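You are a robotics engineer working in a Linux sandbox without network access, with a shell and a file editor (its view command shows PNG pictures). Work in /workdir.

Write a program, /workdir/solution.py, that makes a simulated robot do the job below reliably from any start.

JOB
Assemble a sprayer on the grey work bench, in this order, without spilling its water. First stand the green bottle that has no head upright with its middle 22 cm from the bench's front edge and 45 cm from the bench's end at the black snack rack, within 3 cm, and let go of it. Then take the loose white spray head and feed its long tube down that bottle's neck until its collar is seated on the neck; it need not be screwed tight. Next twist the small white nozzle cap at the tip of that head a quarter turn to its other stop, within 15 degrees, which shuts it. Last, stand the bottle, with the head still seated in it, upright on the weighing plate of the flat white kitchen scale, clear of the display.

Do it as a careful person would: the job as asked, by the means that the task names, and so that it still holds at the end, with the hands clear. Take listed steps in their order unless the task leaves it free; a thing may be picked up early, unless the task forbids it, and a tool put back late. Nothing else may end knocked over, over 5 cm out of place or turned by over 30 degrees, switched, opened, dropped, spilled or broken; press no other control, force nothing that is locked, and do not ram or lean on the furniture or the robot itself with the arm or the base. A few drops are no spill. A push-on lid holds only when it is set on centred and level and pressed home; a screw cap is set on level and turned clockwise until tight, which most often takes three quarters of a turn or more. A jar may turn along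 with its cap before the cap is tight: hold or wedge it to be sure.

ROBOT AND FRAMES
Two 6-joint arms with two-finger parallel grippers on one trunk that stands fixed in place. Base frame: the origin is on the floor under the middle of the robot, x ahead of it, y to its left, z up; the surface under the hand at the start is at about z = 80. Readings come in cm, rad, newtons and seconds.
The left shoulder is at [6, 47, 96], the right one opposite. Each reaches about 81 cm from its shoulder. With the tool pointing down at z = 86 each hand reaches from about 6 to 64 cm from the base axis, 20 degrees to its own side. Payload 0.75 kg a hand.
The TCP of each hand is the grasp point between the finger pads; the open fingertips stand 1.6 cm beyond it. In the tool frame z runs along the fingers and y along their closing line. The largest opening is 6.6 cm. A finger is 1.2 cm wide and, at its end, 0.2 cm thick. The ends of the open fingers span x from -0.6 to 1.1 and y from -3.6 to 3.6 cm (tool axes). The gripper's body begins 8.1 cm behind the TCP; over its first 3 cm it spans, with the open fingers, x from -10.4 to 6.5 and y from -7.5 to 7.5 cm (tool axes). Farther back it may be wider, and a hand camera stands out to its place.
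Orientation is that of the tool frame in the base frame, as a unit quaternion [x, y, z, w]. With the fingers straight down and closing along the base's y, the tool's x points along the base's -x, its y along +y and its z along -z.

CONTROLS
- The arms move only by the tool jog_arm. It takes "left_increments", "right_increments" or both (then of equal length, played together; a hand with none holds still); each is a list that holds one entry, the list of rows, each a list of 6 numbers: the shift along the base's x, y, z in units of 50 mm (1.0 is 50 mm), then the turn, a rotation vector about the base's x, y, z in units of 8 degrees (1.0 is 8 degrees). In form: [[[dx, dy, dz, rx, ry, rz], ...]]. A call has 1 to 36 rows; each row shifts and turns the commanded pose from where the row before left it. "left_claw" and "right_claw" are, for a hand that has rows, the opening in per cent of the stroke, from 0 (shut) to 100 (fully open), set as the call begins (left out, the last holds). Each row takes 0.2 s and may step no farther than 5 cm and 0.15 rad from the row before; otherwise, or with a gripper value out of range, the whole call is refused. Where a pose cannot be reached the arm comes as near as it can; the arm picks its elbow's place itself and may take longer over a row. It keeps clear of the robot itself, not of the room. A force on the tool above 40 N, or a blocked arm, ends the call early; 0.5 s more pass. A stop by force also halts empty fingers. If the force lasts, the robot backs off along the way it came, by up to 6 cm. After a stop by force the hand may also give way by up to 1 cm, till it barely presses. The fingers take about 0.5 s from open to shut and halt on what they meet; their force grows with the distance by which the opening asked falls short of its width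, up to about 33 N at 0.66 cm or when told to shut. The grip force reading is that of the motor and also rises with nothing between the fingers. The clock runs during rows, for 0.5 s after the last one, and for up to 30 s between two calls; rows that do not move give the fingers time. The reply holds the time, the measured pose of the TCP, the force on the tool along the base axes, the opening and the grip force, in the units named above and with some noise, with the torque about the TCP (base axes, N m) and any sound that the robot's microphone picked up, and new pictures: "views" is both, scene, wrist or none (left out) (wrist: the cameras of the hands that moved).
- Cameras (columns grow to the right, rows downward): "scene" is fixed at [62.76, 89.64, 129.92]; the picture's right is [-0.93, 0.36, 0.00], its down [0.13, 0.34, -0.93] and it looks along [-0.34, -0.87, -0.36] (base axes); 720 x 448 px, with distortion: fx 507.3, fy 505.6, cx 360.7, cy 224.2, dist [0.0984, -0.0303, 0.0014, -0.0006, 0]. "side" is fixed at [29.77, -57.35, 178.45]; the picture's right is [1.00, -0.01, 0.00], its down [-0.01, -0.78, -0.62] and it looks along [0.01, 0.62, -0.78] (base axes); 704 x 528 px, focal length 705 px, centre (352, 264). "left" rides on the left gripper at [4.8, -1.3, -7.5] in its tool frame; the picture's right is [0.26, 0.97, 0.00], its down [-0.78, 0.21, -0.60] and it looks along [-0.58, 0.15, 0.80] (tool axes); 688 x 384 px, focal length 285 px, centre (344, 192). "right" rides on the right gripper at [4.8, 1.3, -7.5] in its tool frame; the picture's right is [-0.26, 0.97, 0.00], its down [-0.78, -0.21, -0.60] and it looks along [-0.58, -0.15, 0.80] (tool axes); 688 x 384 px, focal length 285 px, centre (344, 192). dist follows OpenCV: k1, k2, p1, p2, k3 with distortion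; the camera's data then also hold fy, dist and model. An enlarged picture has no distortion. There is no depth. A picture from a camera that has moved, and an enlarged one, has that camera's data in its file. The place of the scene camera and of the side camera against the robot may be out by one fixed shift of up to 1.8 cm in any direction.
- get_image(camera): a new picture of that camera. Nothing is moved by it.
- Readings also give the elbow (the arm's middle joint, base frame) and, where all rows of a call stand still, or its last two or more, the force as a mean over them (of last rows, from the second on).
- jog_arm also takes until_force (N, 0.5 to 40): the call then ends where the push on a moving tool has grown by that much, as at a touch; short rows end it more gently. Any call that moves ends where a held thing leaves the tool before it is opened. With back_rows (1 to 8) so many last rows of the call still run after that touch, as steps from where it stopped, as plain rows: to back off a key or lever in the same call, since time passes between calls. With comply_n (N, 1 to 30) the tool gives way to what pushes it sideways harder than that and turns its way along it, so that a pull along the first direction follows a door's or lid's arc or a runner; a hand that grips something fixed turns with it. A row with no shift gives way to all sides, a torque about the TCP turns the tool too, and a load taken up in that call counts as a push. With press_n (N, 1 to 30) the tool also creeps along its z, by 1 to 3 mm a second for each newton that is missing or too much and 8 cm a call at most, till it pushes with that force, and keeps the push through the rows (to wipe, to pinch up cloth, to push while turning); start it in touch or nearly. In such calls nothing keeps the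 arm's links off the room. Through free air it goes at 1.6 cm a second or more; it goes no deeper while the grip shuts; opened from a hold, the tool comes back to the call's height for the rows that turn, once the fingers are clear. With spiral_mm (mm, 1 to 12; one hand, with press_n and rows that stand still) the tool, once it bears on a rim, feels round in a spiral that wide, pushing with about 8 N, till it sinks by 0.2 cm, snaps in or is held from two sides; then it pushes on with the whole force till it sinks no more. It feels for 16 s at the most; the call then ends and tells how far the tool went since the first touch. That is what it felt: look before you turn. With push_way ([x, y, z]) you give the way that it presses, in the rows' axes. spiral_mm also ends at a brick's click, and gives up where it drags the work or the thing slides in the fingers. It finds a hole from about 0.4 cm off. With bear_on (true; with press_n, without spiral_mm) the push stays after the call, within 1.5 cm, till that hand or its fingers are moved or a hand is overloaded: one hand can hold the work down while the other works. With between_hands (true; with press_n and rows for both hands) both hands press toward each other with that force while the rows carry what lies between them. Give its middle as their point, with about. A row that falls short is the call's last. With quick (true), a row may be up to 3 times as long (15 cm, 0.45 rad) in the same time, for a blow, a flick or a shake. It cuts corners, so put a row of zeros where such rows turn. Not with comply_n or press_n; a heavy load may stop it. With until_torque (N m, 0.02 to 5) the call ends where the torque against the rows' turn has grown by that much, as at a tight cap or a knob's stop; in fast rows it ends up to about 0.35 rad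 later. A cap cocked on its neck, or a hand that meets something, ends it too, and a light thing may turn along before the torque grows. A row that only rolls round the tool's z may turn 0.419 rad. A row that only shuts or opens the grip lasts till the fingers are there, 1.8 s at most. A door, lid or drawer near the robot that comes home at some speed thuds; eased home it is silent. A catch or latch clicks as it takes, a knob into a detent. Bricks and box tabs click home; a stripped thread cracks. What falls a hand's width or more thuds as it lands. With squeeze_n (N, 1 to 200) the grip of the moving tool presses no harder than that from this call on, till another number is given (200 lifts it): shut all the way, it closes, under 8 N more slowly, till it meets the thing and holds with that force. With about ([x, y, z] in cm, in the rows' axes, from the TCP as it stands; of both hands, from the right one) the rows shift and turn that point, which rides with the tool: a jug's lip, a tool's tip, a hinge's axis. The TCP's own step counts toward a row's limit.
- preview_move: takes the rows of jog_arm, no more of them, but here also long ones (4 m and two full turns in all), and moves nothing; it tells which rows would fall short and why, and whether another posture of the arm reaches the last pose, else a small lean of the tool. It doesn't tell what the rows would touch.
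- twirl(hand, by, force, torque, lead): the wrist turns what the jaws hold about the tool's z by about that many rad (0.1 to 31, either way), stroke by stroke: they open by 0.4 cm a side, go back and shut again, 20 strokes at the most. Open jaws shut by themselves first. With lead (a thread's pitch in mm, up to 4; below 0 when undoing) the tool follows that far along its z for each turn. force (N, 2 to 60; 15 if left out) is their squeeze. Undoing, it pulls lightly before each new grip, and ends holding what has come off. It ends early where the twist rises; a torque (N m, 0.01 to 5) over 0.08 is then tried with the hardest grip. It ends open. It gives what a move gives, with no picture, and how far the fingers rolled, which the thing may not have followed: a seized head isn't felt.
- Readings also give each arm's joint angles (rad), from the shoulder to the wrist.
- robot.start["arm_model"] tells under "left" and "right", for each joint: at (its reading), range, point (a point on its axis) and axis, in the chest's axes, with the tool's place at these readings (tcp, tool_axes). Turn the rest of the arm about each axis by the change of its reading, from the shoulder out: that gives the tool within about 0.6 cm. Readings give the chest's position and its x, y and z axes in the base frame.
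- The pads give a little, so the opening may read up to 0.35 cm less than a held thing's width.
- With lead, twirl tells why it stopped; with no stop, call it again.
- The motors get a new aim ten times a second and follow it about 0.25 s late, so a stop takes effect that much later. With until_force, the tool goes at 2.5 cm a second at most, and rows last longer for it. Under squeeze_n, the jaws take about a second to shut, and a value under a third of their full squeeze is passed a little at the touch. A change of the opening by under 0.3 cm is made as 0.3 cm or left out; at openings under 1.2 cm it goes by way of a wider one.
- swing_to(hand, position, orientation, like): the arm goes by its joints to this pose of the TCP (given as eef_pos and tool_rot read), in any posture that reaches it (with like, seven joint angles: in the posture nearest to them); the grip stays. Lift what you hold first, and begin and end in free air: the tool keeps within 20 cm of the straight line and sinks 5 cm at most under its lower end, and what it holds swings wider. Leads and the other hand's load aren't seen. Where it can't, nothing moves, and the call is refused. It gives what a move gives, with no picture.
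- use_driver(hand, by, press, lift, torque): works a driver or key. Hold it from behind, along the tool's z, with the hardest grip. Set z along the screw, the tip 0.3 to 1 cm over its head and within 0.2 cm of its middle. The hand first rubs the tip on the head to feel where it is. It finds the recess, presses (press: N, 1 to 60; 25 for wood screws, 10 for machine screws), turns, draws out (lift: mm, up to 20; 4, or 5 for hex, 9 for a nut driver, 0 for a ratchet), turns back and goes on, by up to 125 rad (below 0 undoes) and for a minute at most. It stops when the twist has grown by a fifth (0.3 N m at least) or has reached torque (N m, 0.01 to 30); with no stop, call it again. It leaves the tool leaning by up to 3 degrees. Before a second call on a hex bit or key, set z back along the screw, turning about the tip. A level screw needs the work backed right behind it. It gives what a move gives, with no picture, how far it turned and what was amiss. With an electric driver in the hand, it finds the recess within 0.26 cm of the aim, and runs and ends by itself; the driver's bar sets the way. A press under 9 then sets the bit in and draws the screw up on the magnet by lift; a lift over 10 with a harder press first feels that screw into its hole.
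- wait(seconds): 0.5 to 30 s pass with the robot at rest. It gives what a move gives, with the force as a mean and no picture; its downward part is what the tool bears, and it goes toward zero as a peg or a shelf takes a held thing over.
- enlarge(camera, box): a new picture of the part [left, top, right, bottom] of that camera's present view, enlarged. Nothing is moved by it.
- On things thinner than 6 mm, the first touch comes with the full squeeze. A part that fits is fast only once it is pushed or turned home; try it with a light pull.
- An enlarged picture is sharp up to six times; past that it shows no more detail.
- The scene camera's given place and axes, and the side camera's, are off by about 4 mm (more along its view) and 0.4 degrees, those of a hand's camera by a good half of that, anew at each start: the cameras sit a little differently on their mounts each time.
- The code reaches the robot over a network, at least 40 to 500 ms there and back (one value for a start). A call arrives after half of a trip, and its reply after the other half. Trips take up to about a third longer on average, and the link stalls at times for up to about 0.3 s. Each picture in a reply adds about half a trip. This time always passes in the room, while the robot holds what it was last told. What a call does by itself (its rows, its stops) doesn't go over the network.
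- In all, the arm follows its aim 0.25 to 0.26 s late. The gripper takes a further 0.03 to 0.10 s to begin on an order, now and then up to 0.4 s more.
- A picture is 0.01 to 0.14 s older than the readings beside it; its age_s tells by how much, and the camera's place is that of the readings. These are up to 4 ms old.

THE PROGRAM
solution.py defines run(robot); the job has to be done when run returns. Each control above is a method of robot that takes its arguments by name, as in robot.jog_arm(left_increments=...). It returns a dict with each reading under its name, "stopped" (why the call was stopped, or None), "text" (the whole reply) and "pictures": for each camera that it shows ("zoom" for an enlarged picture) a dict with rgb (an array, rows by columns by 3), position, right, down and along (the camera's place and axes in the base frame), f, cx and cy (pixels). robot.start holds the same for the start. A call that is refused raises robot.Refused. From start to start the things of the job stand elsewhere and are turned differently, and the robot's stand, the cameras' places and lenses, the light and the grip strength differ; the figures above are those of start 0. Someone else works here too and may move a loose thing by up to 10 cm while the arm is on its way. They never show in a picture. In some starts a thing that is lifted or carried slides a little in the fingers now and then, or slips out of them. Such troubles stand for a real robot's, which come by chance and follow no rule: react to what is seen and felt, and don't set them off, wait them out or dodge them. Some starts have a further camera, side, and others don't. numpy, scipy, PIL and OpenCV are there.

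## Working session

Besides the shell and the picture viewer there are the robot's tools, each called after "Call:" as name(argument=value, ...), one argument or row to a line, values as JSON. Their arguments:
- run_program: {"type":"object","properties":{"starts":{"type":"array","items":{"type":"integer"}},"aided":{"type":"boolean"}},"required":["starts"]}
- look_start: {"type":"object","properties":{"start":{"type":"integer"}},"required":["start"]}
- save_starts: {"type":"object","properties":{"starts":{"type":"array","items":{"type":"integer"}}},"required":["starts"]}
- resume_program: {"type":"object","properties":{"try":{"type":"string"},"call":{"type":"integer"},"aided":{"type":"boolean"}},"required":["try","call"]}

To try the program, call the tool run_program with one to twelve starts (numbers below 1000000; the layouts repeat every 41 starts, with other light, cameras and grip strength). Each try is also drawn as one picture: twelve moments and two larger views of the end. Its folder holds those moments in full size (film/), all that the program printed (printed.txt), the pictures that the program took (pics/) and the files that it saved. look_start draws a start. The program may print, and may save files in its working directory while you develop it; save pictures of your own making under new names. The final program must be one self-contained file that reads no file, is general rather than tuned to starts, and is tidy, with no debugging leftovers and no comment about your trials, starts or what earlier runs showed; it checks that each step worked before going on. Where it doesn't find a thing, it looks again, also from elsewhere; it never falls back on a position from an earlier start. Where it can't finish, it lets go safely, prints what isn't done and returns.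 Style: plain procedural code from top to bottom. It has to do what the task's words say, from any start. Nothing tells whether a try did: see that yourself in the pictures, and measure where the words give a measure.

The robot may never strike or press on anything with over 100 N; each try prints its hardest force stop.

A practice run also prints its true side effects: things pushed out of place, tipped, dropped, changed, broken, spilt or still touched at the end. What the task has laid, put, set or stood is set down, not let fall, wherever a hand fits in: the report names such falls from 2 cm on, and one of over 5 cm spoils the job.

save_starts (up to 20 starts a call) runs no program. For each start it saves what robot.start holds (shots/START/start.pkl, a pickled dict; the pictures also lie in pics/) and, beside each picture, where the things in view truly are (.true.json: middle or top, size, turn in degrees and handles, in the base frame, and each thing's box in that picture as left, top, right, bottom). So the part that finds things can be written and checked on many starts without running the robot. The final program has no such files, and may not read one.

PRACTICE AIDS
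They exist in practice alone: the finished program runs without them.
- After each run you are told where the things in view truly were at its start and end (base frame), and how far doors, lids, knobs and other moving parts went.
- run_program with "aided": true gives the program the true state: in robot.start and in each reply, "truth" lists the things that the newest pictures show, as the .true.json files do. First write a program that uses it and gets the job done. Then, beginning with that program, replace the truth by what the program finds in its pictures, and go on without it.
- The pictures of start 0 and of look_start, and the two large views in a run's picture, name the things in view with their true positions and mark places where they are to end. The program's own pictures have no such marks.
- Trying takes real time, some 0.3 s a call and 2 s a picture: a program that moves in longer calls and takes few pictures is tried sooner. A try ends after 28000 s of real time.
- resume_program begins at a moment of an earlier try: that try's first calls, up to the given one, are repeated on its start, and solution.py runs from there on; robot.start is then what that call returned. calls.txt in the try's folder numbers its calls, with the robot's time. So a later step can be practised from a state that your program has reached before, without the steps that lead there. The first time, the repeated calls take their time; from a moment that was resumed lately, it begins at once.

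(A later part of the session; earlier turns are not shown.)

```bash
cd /workdir && cat src/35_finding.py src/38_planning.py
```

```text
# ---------------------------------------------------------------- finding the things

# The ways in which the loose head can lie, as the direction that is up in its own frame.
RESTS = ((0.97, 0, 0.26), (0, 0, -1), (0, 1, -0.07), (0, -1, -0.07))
UPRIGHT = (10, 10, 0.05, 0.2, 0.2, 0.01)
LYING = (10, 10, 0.4, 5, 5, 20)


def patches(view, mask, least, most):
    """The middles (pixels) of the patches over the bench whose area (cm2) is in this range, the largest first."""
    count, _, stats, middles = cv2.connectedComponentsWithStats(cv2.morphologyEx(mask.astype(np.uint8), cv2.MORPH_CLOSE, np.ones((5, 5))))
    found = []
    for area, middle in zip(stats[1:, cv2.CC_STAT_AREA], middles[1:]):
        place = point_at(view, middle, BENCH_TOP + 3)
        area = area * (project(view, place)[1] / view['lens'][0]) ** 2
        if least < area < most and 15 < place[0] < 88 and -45 < place[1] < 60:
            found.append((-area, tuple(middle)))
    return [middle for _, middle in sorted(found)[:5]]


def tones(view):
    """Brightness and greenness against those of the bench."""
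    shades = view['shades']
    bench = np.median(shades[shades[..., 0] > np.median(shades[..., 0])], axis=0)
    return np.moveaxis(cv2.GaussianBlur(shades, (0, 0), 1.0) - bench, -1, 0)


def resting(up, heading):
    """The pose of the head when it lies over the origin with this side up."""
    lean = np.cross(unit(up), Z) + 1e-6 * Y
    pose = spin(Z, heading) @ spin(lean, np.degrees(np.arccos(unit(up)[2])))
    return frame(Z * (BENCH_TOP - min(carry(pose, part['points'])[:, 2].min() for part in HEAD))) @ pose


def ground(point):
    """The point under this one on the scale, or else on the bench."""
    on_scale = 'scale' in things and (abs(carry(inv(things['scale']['pose']), point)[:2] + (1.8, 0)) < (11, 8.5)).all()
    return np.r_[point[:2], BENCH_TOP + (PLATE if on_scale else 0)]


def find_bottle(view):
    bright, green = tones(view)
    seeds = [frame(ground(point_at(view, pixel, BENCH_TOP + 5))) for pixel in patches(view, (green > 0.12) & (bright < 0.1), 15, 300)]
    return find(view, BOTTLE, seeds, UPRIGHT, 5, tries=2)


def find_head(view):
    """The head, lying where a patch has its collar's colour or sitting on the bottle."""
    bright, green = tones(view)
    pixels, seeds = patches(view, (green > 0.08) & (bright > -0.3), 0.4, 16), []
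    for pose in [resting(up, heading) for up in RESTS for heading in range(0, 360, 12)]:
        collar = carry(pose, 0.7 * Z)
        seeds += [frame(point_at(view, pixel, collar[2]) - collar) @ pose for pixel in pixels]
    bottles = [things['bottle']] if 'bottle' in things else []
    seeds += [bottle['pose'] @ frame(SEAT * Z) @ spin(Z, heading) for bottle in bottles for heading in range(0, 360, 12)]
    return find(view, HEAD, seeds, LYING, 3, bottles, 6)


def find_scale(view):
    seeds = [frame(point_at(view, pixel, BENCH_TOP + PLATE) - PLATE * Z) @ spin(Z, heading) @ frame(1.8 * X)
             for pixel in patches(view, tones(view)[0] > 0.35, 100, 700) for heading in range(0, 360, 10)]
    return find(view, SCALE, seeds, STANDING, 6)


def find_edge(view, middle, heading):
    """The long edge of the bench that passes within 15 cm of a point, with the bench toward this heading."""
    guess = frame(middle) @ spin(Z, heading)
    seeds = [guess @ frame(shift * X) @ spin(Z, turn) for shift in range(-15, 16, 3) for turn in range(-8, 9, 2)]
    best = find(view, EDGE, seeds, (10, 10, 0.05, 0.1, 0.1, 3), 1.5)
    if best['score'] > 0:
        # The rim's lower edge lies just outside the top's: take the innermost clear line.
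        lines = [dict(best['thing'], pose=best['thing']['pose'] @ frame(shift * X)) for shift in np.arange(3, -0.1, -0.2)]
        line = next(line for line in lines if match(view, line, 0.1)['score'] >= 0.7 * best['score'] or line is lines[-1])
        line['prior'] = line['pose']
        best = fit([view], [line], (0.2, 0.2, 0.2))[0]
        line['prior'] = frame(line['pose'][:3, 3]) @ spin(Z, heading)
    return best


# ---------------------------------------------------------------- planning moves

# The hand and wrist behind the fingertips, as balls: x, y, z in the tool frame and radius.
BALLS = np.array([[0.7, -4.3, -4.5, 1.8], [0.7, 4.3, -4.5, 1.8], [0, -4.8, -10.3, 2.7], [0, 4.8, -10.3, 2.7],
                  [4, 0, -9.5, 2.7], [-7.6, 0, -10.5, 2.8], [0, 0, -13, 4.5], [0, 0, -20, 5]])
FREE_AIR = BENCH_TOP + 33


def backed(pose, distance):
    return pose @ frame(-distance * Z)


def lifted(pose, height):
    return frame(height * Z) @ pose


def raised(pose, level=FREE_AIR):
    return lifted(pose, max(0.0, level - pose[2, 3]))


def outward(hand, point):
    """The heading from a hand's shoulder to a point."""
    return bearing(point - arms[hand]['point'][0])


def clearance(pose, obstacles):
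    """The least gap (cm) between the hand at this pose and the obstacles."""
    gaps = [np.inf]
    for thing in obstacles:
        middles = carry(inv(thing['pose']) @ pose, BALLS[:, :3])
        gaps += [((middles @ part['planes'][:, :3].T + part['planes'][:, 3]).max(1) - BALLS[:, 3]).min() for part in thing['parts']]
    return min(gaps)


def effort(hand, path, obstacles, guesses=None):
    """How hard it is to take the hand along a path (inf if it can't be done), and the joint angles to begin with."""
    room = min(clearance(blend(a, b, part), obstacles) for a, b in zip(path, path[1:] + path[-1:]) for part in (0, 0.25, 0.5, 0.75))
    if room < 0.7:
        return np.inf, None
    cost, angles = posture(hand, path, guesses)
    return cost + max(0, 3 - room) ** 2 / 2, angles


def easiest(hand, paths, obstacles, guesses=None):
    """The cost of the easiest of these paths, that path and the joint angles to begin with."""
    costs = [effort(hand, path, obstacles, guesses) for path in paths]
    best = int(np.argmin([cost for cost, _ in costs]))
    return costs[best][0], paths[best], costs[best][1]
```

```bash
cd /workdir && cat src/40_looking.py src/50_job.py
```

```text
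# ---------------------------------------------------------------- looking with the hands

GOOD = 0.33


def set_up_cameras(robot):
    for hand in HANDS:
        picture = robot.start['pictures'][hand]
        arms[hand].update(mount=inv(tool(hand)) @ camera_pose(picture), balance=white_balance(picture['rgb']))


def look(hand, earlier=None):
    """A view from a hand. After a short move, the hand is taken to be off its reading as it was in an earlier view."""
    picture = call('get_image', camera=hand)['pictures'][hand]
    reading = camera_pose(picture) @ inv(arms[hand]['mount'])
    eye = body(fingers(opening(hand)), reading, HAND_SPREAD)
    if earlier:
        eye = body(eye['parts'], shifted(reading, earlier['reading'], earlier['eye']['pose']), np.array(HAND_SPREAD) / 2)
    return dict(view_of(picture, eye, arms[hand]['mount'], arms[hand]['balance']), reading=reading)


def shifted(pose, old, new):
    """A pose shifted and turned, about its own origin, as much as it takes to get from old to new."""
    return frame(pose[:3, 3] + new[:3, 3] - old[:3, 3], new[:3, :3] @ old[:3, :3].T @ pose[:3, :3])


def station(hand, target, heading, pitch, distance):
    """The tool pose from which the camera, hanging under the wrist, looks at a target."""
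    return aim(target, heading, pitch, 180, distance) @ spin(Z, 90) @ inv(arms[hand]['mount'])


def hand_body(hand, pose=None):
    return body(fingers(opening(hand)) + GRIPPER, tool(hand) if pose is None else pose, HAND_SPREAD)


def expect(thing, pose, spread):
    thing.update(body(thing['parts'], pose, spread))


def sight(view, thing, reach, others=(), variants=(np.eye(4),)):
    """Seek a known thing near where it is expected, in one view by itself."""
    view['eye']['pose'] = view['eye']['prior']
    spread = np.r_[thing['spread'][:3], np.degrees(thing['spread'][3:])]
    return find(view, thing['parts'], [thing['prior'] @ variant for variant in variants], spread, reach, others, 3)


def reconcile(pairs):
    """Bring the good ones among (thing, sighting) pairs from several views into agreement; returns those."""
    sightings = [dict(sighting, thing=thing) for thing, sighting in pairs if merit(sighting) > GOOD]
    for sighting in sightings:
        sighting['view']['eye']['pose'] = sighting['view']['eye']['prior']
    adjust(sightings, 25)
    return sightings


def count(sightings, thing):
    return sum(s['thing'] is thing and merit(s) > GOOD for s in sightings)


def observe(hand, target, turn=0):
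    """A view of a point, from as near and as steeply as the arm easily manages."""
    heading = outward(hand, target) + turn
    poses = [station(hand, target, heading, pitch, distance) for distance in (42, 50, 58, 66) for pitch in (50, 40, 30, 22)]
    for pose in poses:
        cost, angles = effort(hand, [pose], [things['room']]) if pose[2, 3] > FREE_AIR - 6 else (np.inf, None)
        if cost < 2 and swing(hand, pose, angles):
            break
    return look(hand)


def views_from(hand, places, height):
    return [look(hand) for (x, y), heading in places if swing(hand, station(hand, [x, y, BENCH_TOP + height], heading, 50, 0))]


def seek(seekers):
    """Run each (name, finder, views) and bring all that is found into agreement; returns the names of those found."""
    pairs, found = [], set()
    for name, finder, views in seekers:
        sightings = []
        for view in views:
            view['eye']['pose'] = view['eye']['prior']
            sightings.append(finder(view))
            record('survey ' + name, [sightings[-1]])  # dev
        sightings = sorted((s for s in sightings if merit(s) > GOOD), key=merit)
        if sightings:
            best = sightings[-1]['thing']
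            things[name] = dict(best)
            pairs += [(things[name], s) for s in sightings if alike(s['thing'], best)]
            found.add(name)
    sightings = reconcile(pairs)
    record('survey', sightings)  # dev
    return found


def survey(attempt):
    """Look over the bench with the left hand for its edges, the bottle and the head; returns the names of those seen."""
    sideways = (0, 10, -10, 5)[attempt % 4]
    views = views_from('left', (((10, 30 + sideways), 0), ((10, 8 + sideways), 0), ((19, 58 + sideways / 3), sideways - 50)), 44 + attempt % 2)
    found = seek([('bottle', find_bottle, views), ('head', find_head, views),
                  ('front', lambda view: find_edge(view, [28, 15, BENCH_TOP], 0), views),
                  ('end', lambda view: find_edge(view, [55, 50, BENCH_TOP], -90), views[-1:])])
    if {'front', 'end'} <= found and 'room' not in things:
        edges = [things[name]['pose'] for name in ('front', 'end')]
        inward = np.array([edge[:2, 0] for edge in edges])
        corner = np.linalg.solve(inward, [edge[:2, 0] @ edge[:2, 3] for edge in edges])
        now['spot'] = np.r_[corner + np.linalg.solve(inward, [22, 45]), BENCH_TOP]
        things['room'] = body(FURNITURE, frame(np.r_[corner, BENCH_TOP]) @ spin(Z, bearing(inward[0])), STANDING)
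    return found if 'room' in things else set()


def survey_scale(attempt):
    """Look over the bench with the right hand for the scale and the sprayer; returns whether both were seen."""
    sideways = (0, 8, -8, 4)[attempt % 4]
    views = views_from('right', (((18, -30 + sideways), 20), ((18, -14 + sideways), 20)), 44)
    if not seek([('scale', find_scale, views)]):
        return False
    views.append(observe('right', things['scale']['pose'][:3, 3]))
    found = seek([('scale', find_scale, views[-1:]), ('bottle', find_bottle, views), ('head', find_head, views)])
    return len(found) == 3


def alike(a, b):
    """Whether two fits from different views can be the same thing in the same pose."""
    offset = carry(inv(a['pose']), b['pose'][:3, 3]) * ((1, 0, 0) if a['parts'] is EDGE else 1)
    return norm(offset) < 9 and gap(a['pose'], b['pose'])[1] < 20


# ---------------------------------------------------------------- handling

def holds(hand, width):
    return abs(opening(hand) - width) < 0.55


def withdraw(hand, distance=8):
    """Open the hand, back it off and raise it into free air."""
    if opening(hand) < 5:
        grip(hand, min(6.6, opening(hand) + 2.2))
    pose = tool(hand)
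    paths = [[pose, backed(pose, part * distance), raised(backed(pose, part * distance), FREE_AIR - lower)]
             for part in (1, 0.7) for lower in (0, 5, 10)]
    path = next((path for path in paths if posture(hand, path, [joints(hand)])[0] < 30), paths[-1])
    glide(hand, path[1:], pace=3)
    grip(hand, 6.6)


def close_in(hand, thing, grasp, spread, path, angles, others=(), width=6.6):
    """Swing to the start of a path and bring the open hand, by sight, to its grasp on a thing."""
    if not swing(hand, path[0], angles) or glide(hand, path[1:2], pace=3):
        return False
    view = None
    for distance in (4, 0):
        view = look(hand, view)
        expect(thing, thing['pose'], spread)
        sighting = sight(view, thing, 3, others)
        record('close in %g' % distance, [sighting])  # dev
        if merit(sighting) < GOOD:
            return False
        thing['pose'] = sighting['thing']['pose']
        if abs(opening(hand) - width) > 0.4:
            grip(hand, width)
        if move(hand, shifted(backed(thing['pose'] @ grasp, distance), view['eye']['pose'], view['reading']), 0.4 if distance else 0.12):
            return False
    return True


def approach(pose, distance=9):
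    return [raised(backed(pose, distance)), backed(pose, distance), pose]


# ---------------------------------------------------------------- step 1: the bottle to its place

def stand_bottle(attempt):
    seen = survey(attempt)
    if 'bottle' not in seen:
        return False
    bottle, spot = things['bottle'], now['spot']
    check('spot', spot)  # dev
    obstacles = [things[name] for name in ('room', 'head') if name in things]
    paths = []
    for off in (-45, -30, -15, 15, 30, 45):
        for pitch in (10, 25, 40, 55):
            start, end = (aim(place + 13.2 * Z, outward('left', place) + off, pitch) for place in (bottle['pose'][:3, 3], spot))
            paths.append(approach(start) + approach(end, 8)[::-1])
    cost, path, angles = easiest('left', paths, obstacles)
    note('plan bottle', cost, angles)  # dev
    if angles is None:
        return False
    if not close_in('left', bottle, inv(bottle['pose']) @ path[2], UPRIGHT, path, angles):
        withdraw('left')
        return False
    grip('left', 0, 25)
    check('grip')  # dev
    start = tool('left')
    end = frame(np.r_[spot[:2], start[2, 3]], path[3][:3, :3] @ path[2][:3, :3].T @ start[:3, :3])
    if holds('left', 2.6) and not glide('left', [lifted(start, 1.5)], pace=0.7):
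        move('left', lifted(end, 1.3), 0.3, pace=1.5)
    check('over')  # dev
    if holds('left', 2.6):
        glide('left', [lifted(tool('left'), start[2, 3] - 0.7 - tool('left')[2, 3])], pace=0.4, free=False)
    check('down')  # dev
    grip('left', 6.6)
    glide('left', [backed(tool('left'), 8)])
    expect(bottle, frame(spot), UPRIGHT)
    sighting = sight(look('left'), bottle, 4)
    record('placed', [sighting])  # dev
    withdraw('left', 0)
    if merit(sighting) < GOOD:
        return False
    bottle['pose'] = sighting['thing']['pose']
    check('placed', spot)  # dev
    return norm(bottle['pose'][:2, 3] - spot[:2]) < 1.5
```

```bash
cd /workdir && cat src/60_head.py src/70_finish.py src/90_run.py
```

```text
# ---------------------------------------------------------------- step 2: the head into the bottle

# Grasps in the head's frame: (tool pose, width between the fingers, opening to come in with).
GRASPS = ([(aim([1.4, 0, 4.7], 180, pitch), 2.4, 6.6) for pitch in (5, 20, 35)]
          + [(aim([0, 0, 0.6], side, pitch, roll, 0.45), 3.3, 5.4) for side in (-90, 90) for pitch in (0, 12) for roll in (0, 180)])
HOVER = 14.6
LYING_KNOWN = (2, 2, 0.3, 2, 2, 8)
# Sideways shifts (cm) with which the collar is tried in turn when it lands on the neck's rim.
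SEARCH = [0 * X] * 2 + [radius * spin(Z, 130 * i)[:3, 0] for i, radius in enumerate(np.linspace(0.08, 0.22, 12))]


def over_neck(heading, height):
    """The head's pose at this height over its seat, with its curved tube in the middle of the bottle's mouth."""
    bend = np.interp(height - 0.7, -TUBE_LINE[:, 2], TUBE_LINE[:, 0])
    return frame(things['bottle']['pose'][:3, 3] + (SEAT + height) * Z) @ spin(Z, heading) @ frame(-bend * X)


def off_seat():
    """How far (cm) the collar is from its seat: sideways and upward."""
    offset = things['head']['pose'][:3, 3] - things['bottle']['pose'][:3, 3] - SEAT * Z
    return norm(offset[:2]), offset[2]


def on_neck():
    return norm(off_seat()) < 2.5


def plan_watch(heading, grasp):
    """Two places, well apart, from which the right hand sees the head go into the bottle: (cost, poses, joint angles)."""
    target = things['bottle']['pose'][:3, 3] + 18 * Z
    middle = outward('right', target)
    obstacles = [things['room'], things['bottle']]
    obstacles += [hand_body('left', backed(over_neck(heading, height) @ grasp, back)) for height, back in ((HOVER, 0), (7, 0), (0, 0), (0, 8))]
    guesses = [np.array([np.radians(middle), 0.2, 1.5, 0, 1.2, 0])]
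    places = {turn: easiest('right', [[station('right', target, middle + turn, pitch, distance)] for pitch in (26, 15) for distance in (31, 36)],
                            obstacles, guesses) for turn in range(-48, 49, 8)}
    pairs = sorted((places[a][0] + places[b][0] + ((64 - b + a) / 16) ** 2, a, b) for a in places for b in places if b - a >= 32)
    for cost, a, b in pairs[:6]:
        path = places[a][1] + places[b][1]
        if cost < np.inf and effort('right', path, obstacles, guesses)[0] < np.inf:
            return cost, path, places[a][2]
    return np.inf, None, None


def plan_insertion():
    """The best grasp on the head, heading for its nozzle and places to watch from; None if there is no way."""
    room, bottle, head = things['room'], things['bottle'], things['head']
    facing = outward('left', bottle['pose'][:3, 3]) + 180
    headings = [bearing(head['pose'][:3, 0])] if on_neck() else facing + np.arange(-70, 51, 10)
    twists = {heading: min(plan_twist(over_neck(heading, 0))[0], 50) for heading in headings}
    plans = []
    for grasp in GRASPS:
        pose = head['pose'] @ grasp[0]
        path = approach(pose) + [raised(pose)]
        cost, angles = effort('left', path, [room, bottle])
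        for heading in headings if cost < np.inf else ():
            descent = [over_neck(heading, HOVER + 4) @ grasp[0]] + approach(over_neck(heading, 0) @ grasp[0], 8)[::-1]
            later, later_angles = effort('left', descent, [room])
            plans.append(dict(cost=cost + later + twists[heading] + abs(wrap(heading - facing + 30)) / 100, grasp=grasp, heading=heading,
                              path=path, angles=angles, high=descent[0], high_angles=later_angles))
    best = dict(cost=np.inf)
    for plan in sorted(plans, key=lambda plan: plan['cost']):
        if plan['cost'] + 1 < best['cost']:
            cost, stations, angles = plan_watch(plan['heading'], plan['grasp'][0])
            best = min(best, dict(plan, cost=plan['cost'] + cost, stations=stations, watch_angles=angles), key=lambda plan: plan['cost'])
    return best if best['cost'] < np.inf else None


def lay_on_side():
    """Take a head that can't be fed in as it lies by its collar and lay it on its side; returns whether that was done."""
    head = things['head']
    collar = carry(head['pose'], 0.7 * Z)
    obstacles = [things['room'], things['bottle']]
    facing = outward('left', collar)
    place = np.r_[collar[:2] + 0.5 * (now['spot'][:2] + (-8, 26) - collar[:2]), 0]
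    paths, ends = [], []
    for side in (-1, 1):
        for pitch, roll in ((20, 0), (30, 0), (25, 180), (40, 180)):
            pose = aim(collar, bearing(-side * head['pose'][:3, 1]), pitch, roll, 0.45)
            for turn in range(-60, 61, 30):
                end = frame(place) @ resting((0, side, -0.07), 0)
                end = frame(end[:3, 3], spin(Z, facing + turn - bearing(-end[:3, 2]))[:3, :3] @ end[:3, :3])
                down = end @ inv(head['pose']) @ pose
                paths.append(approach(pose) + [lifted(pose, 8), lifted(down, 12), down, backed(down, 8)])
                ends.append(end)
    cost, path, angles = easiest('left', paths, obstacles)
    note('plan lay', cost, angles, path[2][:3, 2], path[5][:3, 2], path[5][:3, 3])  # dev
    if angles is None:
        return False
    if close_in('left', head, inv(head['pose']) @ path[2], LYING_KNOWN, path, angles, [things['bottle']], 5.4):
        grip('left', 0, 30)
    laid = holds('left', 3.3) and not glide('left', path[3:5]) and not move('left', lifted(path[5], 1.5), 0.4)
    check('lay head')  # dev
    if holds('left', 3.3):
        glide('left', [lifted(path[5], -0.8)], pace=0.4, free=False)
    check('laid head')  # dev
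    withdraw('left')
    return laid


def watch(stations, in_hand, grasp):
    """Fit the bottle and the held head from two sides; returns the hand's pose in the head's frame, or None."""
    bottle, head = things['bottle'], things['head']
    expect(bottle, bottle['pose'], (3, 3) + UPRIGHT[2:])
    expect(head, tool('left') @ inv(in_hand), (1.5, 1.5, 1.5, 6, 6, 6))
    slips = [grasp @ spin(Y, a) @ spin(X, b) @ spin(Z, c) @ inv(grasp) for a in range(-20, 21, 5) for b in (-5, 0, 5) for c in (-5, 0, 5)]
    views, pairs = [], []
    for pose in sorted(stations, key=lambda pose: gap(pose, tool('right'))[0]):
        glide('right', [pose], pace=4, turn_pace=7.5)
        views.append(look('right'))
        pairs.append((bottle, sight(views[-1], bottle, 4)))
        record('watch bottle', [pairs[-1][1]])  # dev
        pairs.append((head, sight(views[-1], head, 4, [bottle, hand_body('left', head['prior'] @ grasp)], slips)))
        record('watch head', [pairs[-1][1]])  # dev
    if len(reconcile(pairs)) == 4:
        sightings = fit(views, [bottle, head], (0.4, 0.3, 0.2, 0.2), [hand_body('left', head['pose'] @ grasp)])
        record('watch', sightings)  # dev
        check('watch')  # dev
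        if min(map(merit, sightings)) > GOOD:
            return inv(head['pose']) @ tool('left')
    bottle['pose'] = bottle['prior']
    return None


def feed_tube(plan):
    """Line the tube's tip up with the neck by sight and lower it in; returns the hand's pose in the head's frame, or None."""
    (grasp, width, _), heading = plan['grasp'], plan['heading']
    head, in_hand = things['head'], grasp
    for _ in range(7):
        seen = watch(plan['stations'], in_hand, grasp) if holds('left', width) else None
        if seen is None:
            break
        in_hand, height = seen, off_seat()[1]
        tip, goal = carry(head['pose'], TUBE_LINE[-1]), over_neck(heading, height)
        miss = norm((tip - carry(goal, TUBE_LINE[-1]))[:2])
        note('feed', height, 'miss %.2f' % miss, 'gap', np.array(gap(head['pose'], goal)))  # dev
        if height < 11.5 and miss < 1.2:
            move('left', over_neck(heading, 2) @ in_hand, 0.3, pace=1.2)
            return in_hand
        if height < 13:
            glide('left', [lifted(tool('left'), HOVER - height)], pace=1.2)
        lined_up = height > 13 and miss < 0.45 and gap(head['pose'], goal)[1] < 4
        move('left', over_neck(heading, 9.5 if lined_up else HOVER) @ in_hand, 0.15, pace=1.2)
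    return None


def set_collar(plan, in_hand):
    """Put the collar down over the neck, again and again until it sinks to its seat; returns whether it is seen to be there."""
    (grasp, width, _), heading = plan['grasp'], plan['heading']
    level, seated = None, False
    for shift in SEARCH:
        if not holds('left', width):
            return False
        seen = watch(plan['stations'], in_hand, grasp)
        if seen is None:
            rise('left', 0.5 if level is None or tool('left')[2, 3] < level + 1.5 else -0.5)
            continue
        seated = off_seat()[0] < 0.6 and off_seat()[1] < 0.42
        note('collar', np.array(off_seat()), 'gap', np.array(gap(things['head']['pose'], over_neck(heading, off_seat()[1]))))  # dev
        if seated:
            break
        in_hand, level = seen, tool('left')[2, 3] - off_seat()[1]
        if off_seat()[1] < 1.1:
            rise('left', 1.7 - off_seat()[1])
        if gap(things['head']['pose'], over_neck(heading, 0))[1] > 2.5 or off_seat()[0] > 0.6:
            move('left', over_neck(heading, 1.9) @ in_hand, 0.3, pace=1)
        creep('left', inv(in_hand)[:3, 3], things['bottle']['pose'][:3, 3] + (SEAT + 1.6) * Z + shift, (0.035, 0.4, 0.035))
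        rise('left', level - 0.9 - tool('left')[2, 3])
        call('wait', seconds=1)
        note('peck', shift, 'height by reading', tool('left')[2, 3] - level)  # dev
        check('peck')  # dev
        if tool('left')[2, 3] > level + 0.4:
            rise('left', 1.1)
    if level is not None and tool('left')[2, 3] > level + 0.4:
        rise('left', level - 0.6 - tool('left')[2, 3])
    return seated


def put_back(pose):
    """Lay what the left hand holds down again where it took it up."""
    glide('left', [raised(tool('left'))])
    swing('left', raised(pose))
    move('left', lifted(pose, 1.5), 0.4)
    glide('left', [lifted(pose, -0.5)], pace=0.4, free=False)


def seat_head(attempt):
    if (attempt or 'head' not in things) and not {'head', 'bottle'} <= survey(attempt):
        return False
    if not on_neck() and norm(things['bottle']['pose'][:3, 3] - now['spot']) > 4 and not stand_bottle(attempt):
        return False
    plan = plan_insertion()
    if plan is None and not on_neck() and lay_on_side() and {'head', 'bottle'} <= survey(attempt):
        plan = plan_insertion()
    if plan is None:
        return False
    note('plan head', plan['cost'], plan['heading'], plan['angles'], plan['grasp'][0][:3, 2], plan['grasp'][0][:3, 0], [(p[:3, 3], bearing(p[:3, 2])) for p in plan['stations']])  # dev
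    grasp, width, gape = plan['grasp']
    inside = on_neck()
    if close_in('left', things['head'], grasp, LYING_KNOWN, plan['path'], plan['angles'], [things['bottle']], gape):
        grip('left', 0, 30)
    check('grip head')  # dev
    taken, in_hand = tool('left'), grasp if inside else None
    if holds('left', width) and swing('right', plan['stations'][0], plan['watch_angles']) and not inside:
        glide('left', [lifted(taken, 3), raised(taken)])
        if (holds('left', width) and swing('left', plan['high'], plan['high_angles'])
                and not move('left', over_neck(plan['heading'], HOVER + 1) @ grasp, 0.5)):
            in_hand = feed_tube(plan)
        if in_hand is None and opening('left') > 0.5:
            put_back(taken)
    seated = in_hand is not None and set_collar(plan, in_hand)
    withdraw('left')
    withdraw('right', 0)
    check('seated')  # dev
    return seated


# ---------------------------------------------------------------- step 3: shutting the nozzle

TWIST = 102


def assembled():
    """The sprayer as one thing, where its bottle and head were last seen."""
    return body(SPRAYER, over_neck(bearing(things['head']['pose'][:3, 0]), 0), STANDING)


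def plan_twist(pose):
    """The left hand's path onto the nozzle of a sprayer at this pose and through the twist: (cost, path, joint angles)."""
    paths = []
    for roll in (-35, -10):
        start = pose @ aim([7.15, 0, 5.3], 180, 0, roll) @ frame(-0.1 * X)
        paths.append(approach(start) + approach(start @ spin(Z, TWIST))[::-1])
    return easiest('left', paths, [things['room']])


def collar_grasps(sprayer):
    """Poses in which the right hand may take the collar, clear of the trigger."""
    collar = carry(sprayer['pose'], 0.6 * Z)
    headings = outward('right', collar) + np.arange(-50, 51, 10)
    poses = [aim(collar, heading, pitch, roll, 0.45) for heading in headings for pitch, roll in ((10, 0), (25, 0), (25, 180))
             if abs(wrap(heading + 180 - bearing(sprayer['pose'][:3, 0]))) > 80]
    return [pose for pose in poses if clearance(pose, [sprayer]) > 0.7]


def take_collar(sprayer, path, angles):
    if close_in('right', sprayer, inv(sprayer['pose']) @ path[2], STANDING, path, angles, width=5.6):
        grip('right', 0, 30)
    check('collar')  # dev
    return holds('right', 3.3)


def nozzle_angle(sprayer, earlier=None):
    view = look('left', earlier)  # dev
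    p = project(view, carry(sprayer['pose'], [6, 0, 5.3]))[0]  # dev
    call('enlarge', camera='left', box=[int(max(0, p[0] - 60)), int(max(0, p[1] - 50)), int(p[0] + 60), int(p[1] + 50)])  # dev
    return TRUE.get('nozzle', 0)  # dev


def shut_nozzle(attempt):
    if attempt and not ({'head', 'bottle'} <= survey(attempt) and on_neck()):
        return False
    sprayer = assembled()
    _, path, angles = plan_twist(sprayer['pose'])
    obstacles = [things['room'], sprayer] + [hand_body('left', pose) for pose in path]
    cost, hold_path, hold_angles = easiest('right', [approach(pose) for pose in collar_grasps(sprayer)], obstacles)
    note('plan twist', _, angles, 'hold', cost, hold_angles, hold_path[2][:3, 2], hold_path[2][:3, 0])  # dev
    if angles is None or hold_angles is None or not swing('left', path[0], angles):
        return False
    grasp, shut = inv(sprayer['pose']) @ path[2], False
    if take_collar(sprayer, hold_path, hold_angles) and close_in('left', sprayer, grasp, STANDING, path, angles, [hand_body('right')], 3.4):
        nozzle_angle(sprayer)  # dev
        grip('left', 0, 12)
        check('nozzle gripped')  # dev
        if holds('left', 1.45):
            for part in (30, 30, 20, 22):  # dev
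                send('left', [arms['left']['command'] @ spin(Z, part)])  # dev
                check('nozzle turned')  # dev
                nozzle_angle(sprayer)  # dev
        grip('left', 3.0)
        nozzle_angle(sprayer)  # dev
        glide('left', [backed(tool('left'), 3)], pace=1)
        shut = nozzle_angle(sprayer) < 12
        check('nozzle left')  # dev
    withdraw('left', 6)
    withdraw('right')
    return shut


# ---------------------------------------------------------------- step 4: onto the scale

def bottle_follows(sprayer, height):
    """Whether the bottle is seen to hang from the head that has been lifted this high."""
    foot = sprayer['pose'][:3, 3] - SEAT * Z
    view = observe('left', foot + 11 * Z)
    bottle, head = body(BOTTLE, frame(foot + height / 2 * Z), (1, 1, 3, 3, 3, 0.01)), body(HEAD, lifted(sprayer['pose'], height), (1, 1, 1, 3, 3, 5))
    pairs = [(bottle, sight(view, bottle, 4, [hand_body('right')])), (head, sight(view, head, 4, [bottle, hand_body('right')]))]
    sightings = reconcile(pairs)
    record('lifted', sightings)  # dev
    note('apart', head['pose'][:3, 3] - bottle['pose'][:3, 3] - SEAT * Z)  # dev
    return len(sightings) == 2 and head['pose'][2, 3] - bottle['pose'][2, 3] < SEAT + height / 2


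def off_plate(sprayer, pose, spread, others=()):
    """The way (cm) from the sprayer, expected at this pose, to the middle of the weighing plate; None if either isn't seen."""
    scale = things['scale']
    expect(sprayer, pose, spread)
    expect(scale, scale['pose'], STANDING)
    for turn in (0, 15, -15):
        view = observe('left', scale['prior'][:3, 3] + 7 * Z, turn)
        pairs = [(sprayer, sight(view, sprayer, 5, others))]
        pairs.append((scale, sight(view, scale, 12, [sprayer, *others], [spin(Z, angle) for angle in range(-30, 31, 10)])))
        sightings = reconcile(pairs)
        record('plate', sightings)  # dev
        if len(sightings) == 2:
            return (scale['pose'][:3, 3] - sprayer['pose'][:3, 3]) * (1, 1, 0)
    return None


def stand_on_scale(attempt):
    if not (survey_scale(attempt) and on_neck()):
        return False
    sprayer = assembled()
    foot, plate_top = things['bottle']['pose'][:3, 3], things['scale']['pose'][:3, 3] + PLATE * Z
    lift = plate_top[2] - foot[2] + 1.3
    paths = []
    for start in collar_grasps(sprayer):
        for turn in (-50, -25, 0):
            end = frame(plate_top) @ spin(Z, turn) @ frame(-foot) @ start
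            paths.append(approach(start) + [lifted(start, lift)] + approach(end, 8)[::-1])
    cost, path, angles = easiest('right', paths, [things['room']])
    note('plan carry', cost, angles, path[2][:3, 2], path[2][:3, 0], path[4][:3, 2])  # dev
    if angles is None:
        return False
    if not take_collar(sprayer, path, angles):
        withdraw('right')
        return False
    start = tool('right')
    in_hand, end = inv(start) @ sprayer['pose'], path[4] @ inv(path[2]) @ start
    glide('right', [lifted(start, lift)], pace=0.7)
    check('lifted')  # dev
    level = start[2, 3]
    if holds('right', 3.3) and bottle_follows(sprayer, lift):
        for _ in range(3):
            move('right', lifted(end, 1.3), 0.4, pace=1.5)
            way = off_plate(sprayer, tool('right') @ in_hand, (3, 3, 0.5, 3, 3, 8), [hand_body('right')]) if holds('right', 3.3) else None
            note('way', way)  # dev
            if way is None or norm(way) < 1.5:
                break
            end = frame(way) @ end
        level = end[2, 3]
    if opening('right') > 0.5:
        glide('right', [lifted(tool('right'), level - 0.8 - tool('right')[2, 3])], pace=0.4, free=False)
    check('down')  # dev
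    place = frame(ground(carry(tool('right'), in_hand[:3, 3])) + SEAT * Z) @ spin(Z, bearing((tool('right') @ in_hand)[:3, 0]))
    withdraw('right')
    way = off_plate(sprayer, place, STANDING)
    note('way', way)  # dev
    check('final')  # dev
    return way is not None and norm(way) < 2.8


# ---------------------------------------------------------------- the job

STEPS = [(stand_bottle, 'stand the bottle at its place'), (seat_head, 'seat the head in the bottle'),
         (shut_nozzle, 'shut the nozzle'), (stand_on_scale, 'stand the sprayer on the scale')]


def run(robot):
    set_up_arms(robot)
    set_up_cameras(robot)
    swing('right', aim([26, -38, FREE_AIR + 3], 20, 90, 180))
    for i, (step, _) in enumerate(STEPS):
        if not any(step(attempt) for attempt in range(4)):
            print('Not done:', '; '.join(text for _, text in STEPS[i:]))
            return
```

```bash
cd /workdir && cat dev/dbg.py dev/build.sh dev/state.py dev/x1.py dev/t13.py dev/t12.py; ls /tmp/eyes_*
```

```text
# ---- development only
import pickle, time, sys, os
np.set_printoptions(precision=2, suppress=True, linewidth=220)
LOG, NOTES, TRUE, T0 = [], [], {}, time.time()
_call = call
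def truth_of(t):
    T = {}
    for x in t: T.setdefault(x['name'], []).append(x)
    o = {}
    if 'green spray bottle' in T:
        b = T['green spray bottle'][0]; o['bottle'] = frame(np.array(b['centre']) - [0, 0, 7.1]); o['tilt'] = b['tilt']
    if "green bottle's nozzle" in T:
        n = T["green bottle's nozzle"][0]; o['nozzle'] = n['now']
        tr = [a for a in T.get('trigger', []) if norm(np.array(a['pivot']) - n['pivot']) < 3]
        if tr:
            x = unit(n['axis']); y = np.array(tr[0]['axis'], float); y = unit(y - x * (x @ y))
            o['head'] = frame(n['pivot'], np.c_[x, y, np.cross(x, y)]) @ frame([-5.5, 0, -5.3])
    if 'kitchen scale pan' in T: o['scale'] = frame(np.array(T['kitchen scale pan'][0]['top']) - [0, 0, 1.8])
    if "strip for the arms' bases" in T:
        s = T["strip for the arms' bases"][0]['top']; o['corner'] = np.array([s[0] - 13, s[1] + 75, 80.])
    return o
def call(name, **kw):
    r = _call(name, **kw)
    if 'truth' in r:
        t = truth_of(r['truth']); TRUE.update(t); TRUE['fresh'] = set(t)
    LOG.append((name, kw, r))
    return r
def note(*a):
    NOTES.append('[%d t=%.0f r=%.0f] ' % (len(LOG) - 1, now['reading']['time_s'], time.time() - T0) + ' '.join('%.2f' % x if isinstance(x, float) else str(x) for x in a))
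def err(a, b): return np.r_[a[:3, 3] - b[:3, 3], np.degrees(turn_of(a @ inv(b)))].round(1)
def draw(view, sightings, out=480):
    im = (255 * (view['rgb'][..., ::-1] / 255.) ** .7).astype(np.uint8)
    for s in sightings:
        for p, w in zip(project(view, carry(s['thing']['pose'], s['points']))[0][::2], s['weights'][::2]):
            cv2.circle(im, (int(p[0] * 8), int(p[1] * 8)), 7, (0, 255, 255) if w > .3 else (0, 0, 255), -1, cv2.LINE_AA, 3)
    return im
NAMES = {id(BOTTLE): 'bottle', id(HEAD): 'head', id(SCALE): 'scale', id(EDGE): 'edge', id(SPRAYER): 'sprayer'}
def record(tag, sightings):
    ss = [s for s in sightings if len(s['points'])]; txt = []
    for s in ss:
        n = NAMES.get(id(s['thing']['parts']), '?'); t = TRUE.get('head' if n == 'sprayer' else n)
        txt.append('%s %.2f/%d' % (n, merit(s), len(s['points'])) + (' %s' % err(s['thing']['pose'], t) if t is not None and len(ss) == 1 else ''))
    if len(ss) == 1 and 'reading' in ss[0]['view']: txt.append('eye %s' % err(ss[0]['view']['eye']['pose'], ss[0]['view']['reading']))
    note('see', tag + ':', *txt)
    if len(sightings) > 1 or not tag.startswith(('survey ', 'watch ')):
        for k, v in enumerate({id(s['view']): s['view'] for s in ss}.values()):
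            cv2.imwrite('o%03d_%s_%d.jpg' % (len(LOG) - 1, tag.replace(' ', '_'), k), draw(v, [s for s in ss if s['view'] is v]))
def check(tag, spot=None):
    r = now['reading']; txt = ['w %.2f %.2f' % (opening('left'), opening('right')), 'F', np.round(r['left_contact_force']), np.round(r['right_contact_force'])]
    if 'bottle' in TRUE:
        txt += ['TRUE bottle', TRUE['bottle'][:3, 3], 'tilt', TRUE['tilt']]
        if spot is not None and 'corner' in TRUE: txt += ['spot err', spot - TRUE['corner'] - [22, -45, 0], 'bottle-spot', TRUE['bottle'][:3, 3] - TRUE['corner'] - [22, -45, 0]]
        if 'head' in TRUE and tag in ('watch', 'seated', 'final', 'peck', 'collar', 'lifted', 'down'):
            d = TRUE['head'][:3, 3] - TRUE['bottle'][:3, 3]
            txt += ['rel', d - SEAT * Z, 'fit-true', things['head']['pose'][:3, 3] - things['bottle']['pose'][:3, 3] - d, err(things['head']['pose'], TRUE['head'])[3:], '' if 'head' in TRUE['fresh'] else 'STALE']
        elif 'head' in TRUE and 'head' in tag: txt += ['tcp in head', carry(inv(TRUE['head']), tool('left')[:3, 3])]
        if 'nozzle' in TRUE and ('nozzle' in tag or tag == 'final'): txt += ['nozzle', TRUE['nozzle']]
        if 'scale' in TRUE and tag == 'final': txt += ['bottle-pan', TRUE['bottle'][:3, 3] - TRUE['scale'][:3, 3]]
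    note('check', tag, *txt)
_run = run
def run(robot):
    LOG.append(('start', {}, robot.start))
    if 'truth' in robot.start: TRUE.update(truth_of(robot.start['truth']), fresh=set())
    try: _run(robot)
    except Exception:
        import traceback; NOTES.append(traceback.format_exc()); raise
    finally:
        pickle.dump(LOG, open('log.pkl', 'wb')); open('notes.txt', 'w').write('\n'.join(NOTES) + '\n')
#!/bin/sh
# dev build by default; "final" strips the development lines
cd /workdir
if [ "$1" = final ]; then cat src/*.py | grep -v '# dev$' > solution.py; else cat src/*.py dev/dbg.py $2 > solution.py; fi
python3 -m pyflakes solution.py 2>/dev/null; python3 -c "import solution"; wc -l solution.py
"""state.py RUN CALL: replay the run's own program on its log up to CALL and save its state to dev/state.txt (python source)."""
import sys, pickle, importlib.util, os, base64, zlib, tempfile
run, N = sys.argv[1], int(sys.argv[2])
L = pickle.load(open(f'/workdir/runs/{run}/log.pkl', 'rb'))
spec = importlib.util.spec_from_file_location('old', f'/workdir/runs/{run}/solution.py'); m = importlib.util.module_from_spec(spec); spec.loader.exec_module(m)
os.chdir(tempfile.mkdtemp())
class Stop(BaseException): pass
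import copy
snap = {}
class Fake:
    class Refused(Exception): pass
    start = L[0][2]; i = 0
    def __getattr__(s, name):
        def f(**kw):
            if s.i >= N: 
                fr = sys._getframe(); loc = {}
                while fr:
                    if fr.f_code.co_name in ('feed_tube', 'seat_head', 'shut_nozzle', 'move_to_scale'):
                        loc.update({k: v for k, v in fr.f_locals.items() if k in ('heading', 'grasp', 'width', 'stations', 'in_hand') and k not in loc})
                    fr = fr.f_back
                snap['loc'] = loc
                raise Stop
            n, k, r = L[s.i + 1]
            if n != name or (name == 'swing_to' and abs(k['position'][0] - kw['position'][0]) > 1e-3): raise Fake.Refused()
            s.i += 1
            if s.i == N: snap['arms'] = copy.deepcopy(m.arms)
            return r
        return f
try: m.run(Fake())
except Stop: pass
names = {id(getattr(m, n)): n for n in ('BOTTLE', 'HEAD', 'SCALE', 'EDGE', 'SPRAYER', 'FURNITURE')}
st = dict(arms=snap['arms'], things={k: dict(v, parts=names[id(v['parts'])]) for k, v in m.things.items()}, now={k: v for k, v in m.now.items() if k not in ('robot', 'reading')}, loc=snap.get('loc', {}), true=m.TRUE)
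open('/workdir/dev/state.txt', 'w').write('STATE = %r\n' % base64.b64encode(zlib.compress(pickle.dumps(st))) + '''
def restore(robot):
    import base64, zlib
    st = pickle.loads(zlib.decompress(base64.b64decode(STATE)))
    arms.update(st['arms']); now.update(st['now'], robot=robot, reading=robot.start); TRUE.update(st['true'])
    things.update({k: dict(v, parts=globals()[v['parts']]) for k, v in st['things'].items()})
    return st['loc']
''')
print('saved', list(st['things']), list(st['loc']))
def rel(tag):
    d = TRUE['head'][:3, 3] - TRUE['bottle'][:3, 3] - SEAT * Z
    note(tag, 'rel', d, 'tilt', TRUE['tilt'], 'bottle', TRUE['bottle'][:2, 3], 'by reading', carry(tool('left'), OFF) - GOAL, 'F', np.round(now['reading']['left_contact_force']))
    return d
OFF = np.array([-4.16, -0.87, 1.66]); GOAL = np.array([49.9, 6.4, 93.4])
def _run(robot):
    loc = restore(robot)
    call('wait', seconds=0.5); d = rel('start'); note(arms['left']['lag'] * 1000)
    for dx, dy in ((0.3, 0), (0.3, 0.2), (-0.2, 0.1), (-0.1, -0.2), (0, 0.1)):
        creep('left', OFF, GOAL + [dx, dy, 0.7]); rel('crept %g %g' % (dx, dy))
        rise('left', 1.2 - (carry(tool('left'), OFF) - GOAL)[2]); rel('down')
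        rise('left', 1.0); rel('up')
    for dx in (0.3, 0.22, 0.15, 0.08, 0, -0.08):
        GOAL[:2] = TRUE['bottle'][:2, 3]
        creep('left', OFF, GOAL + [dx, 0, 0.7]); rel('crept %g' % dx)
        rise('left', -0.4 - (carry(tool('left'), OFF) - GOAL)[2]); rel('peck')
        call('wait', seconds=1.5)
        if rel('waited')[2] < 0.3: break
        rise('left', 1.3 - (carry(tool('left'), OFF) - GOAL)[2]); rel('up')
exec(open('/workdir/dev/off.py').read()); exec(open('/workdir/src/40_looking.py').read())
out={}
TIGHT=(.05,.05,.05,.3,.3,.3)
for run in sys.argv[1:]:
    E=load(run); L=pickle.load(open(f'runs/{run}/log.pkl','rb'))
    class R: start=L[0][2]
    set_up_arms(R); set_up_cameras(R); rows=[]; seen=[]
    for e in E:
        h=e['cam']
        if h not in HANDS or e['zoom'] or e['i']==0: continue
        q=np.array(e['reading'][h+'_joint angles'])[JOINTS]
        if any(hh==h and abs(q-qq).max()<0.03 for hh,qq in seen): continue
        tr=e['truth']; fresh=truth_of(L[e['i']][2].get('truth',[])); now['reading']=e['reading']
        T=camera_pose(e['pic'])@inv(arms[h]['mount'])
        v=view_of(e['pic'],body(fingers(opening(h)),T,(2.5,2.5,2.5,5,5,5)),arms[h]['mount'],arms[h]['balance'])
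        pairs=[]
        for n,parts,sp in (('bottle',BOTTLE,UPRIGHT),('head',HEAD,(10,10,3,5,5,8))):
            if n in fresh:
                v['eye']['pose']=T
                s=find(v,parts,[fresh[n]@spin(X,a)@spin(Y,b) for a in (-5,0,5) for b in (-5,0,5)],sp,7,(),3); pairs.append((body(parts,fresh[n],TIGHT),s))
        if h=='left' and T[2,3]>112:
            v['eye']['pose']=T; pairs.append((body(EDGE,frame([tr['corner'][0],15,80]),(.05,10,.05,.1,.1,.1)),find_edge(v,[28,15,80],0)))
            pairs[-1][0]['prior'][1,3]=pairs[-1][0]['pose'][1,3]
        ss=reconcile(pairs); names=[('b' if s['thing']['parts'] is BOTTLE else 'h' if s['thing']['parts'] is HEAD else 'e') for s in ss]
        if 'h' not in names: continue
        ss=fit([v],[s['thing'] for s in ss],(.5,.3,.2,.2)); seen.append((h,q))
        rows.append((h,q,T,v['eye']['pose'],''.join(names),e['i'])); print(run,e['i'],h,''.join(names),q,err(v['eye']['pose'],T).round(1),np.round([merit(s) for s in ss],2),flush=True)
    pickle.dump((rows,{h:arms[h] for h in HANDS}),open(f'/tmp/eyes_{run}.pkl','wb'))
import sys,glob,json
for f in sorted(glob.glob('/workdir/src/*.py'))+['/workdir/dev/dbg.py']: exec(open(f).read())
for n in map(int,sys.argv[1:]):
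    st=pickle.load(open(f'shots/{n}/start.pkl','rb'))
    class R: start=st
    set_up_arms(R); set_up_cameras(R); things.clear(); T={}
    for f in glob.glob(f'shots/{n}/pics/*.true.json'):
        j=json.load(open(f)); T.update(truth_of(j if isinstance(j,list) else j['things']))
    if 'head' not in T or 'corner' not in T: print(n,'no truth',list(T)); continue
    now['spot']=T['corner']+[22,-45,0]
    things.update(room=body(FURNITURE,frame(T['corner']),STANDING),bottle=body(BOTTLE,frame(now['spot']),UPRIGHT),head=body(HEAD,T['head'],LYING))
    t=time.time(); p=plan_insertion(); t=time.time()-t
    if p is None: print(n,now['spot'],'None %.0fs'%t, T['head'][2,:3]); continue
    print(n,now['spot'][:2],'%.0fs cost %.1f heading %.0f'%(t,p['cost'],p['heading']),p['grasp'][0][:3,2],[round(bearing(now['spot']-s[:3,3])) for s in p['stations']],end=' ')
    things['head']['pose']=over_neck(p['heading'],0); sp=assembled(); c,path,a=plan_twist(sp['pose'])
    obstacles = [things['room'], sp] + [hand_body('left', pose) for pose in path]
    t=time.time(); c2,hp,ha=easiest('right', [approach(pose) for pose in collar_grasps(sp)], obstacles)
    print('twist %.1f hold %.1f %.0fs'%(c,c2,time.time()-t),round(bearing(hp[2][:3,2])),hp[2][2,[0,2]],end=' ')
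    if 'scale' in T:
        foot, plate_top = now['spot'], T['scale'][:3, 3] + PLATE * Z; paths=[]
        for start in collar_grasps(sp):
            for turn in (-50, -25, 0):
                end = frame(plate_top) @ spin(Z, turn) @ frame(-foot) @ start
                paths.append(approach(start) + [lifted(start, 3.1)] + approach(end, 8)[::-1])
        t=time.time(); c,path,a=easiest('right',paths,[things['room']]); print('carry %.1f %.0fs'%(c,time.time()-t),round(bearing(path[2][:3,2])),path[2][2,[0,2]],round(bearing(path[4][:3,2])),plate_top[:2],end='')
    print()
/tmp/eyes_012_start3.pkl
/tmp/eyes_015_start2.pkl
/tmp/eyes_015_start22.pkl
/tmp/eyes_015_start4.pkl
```

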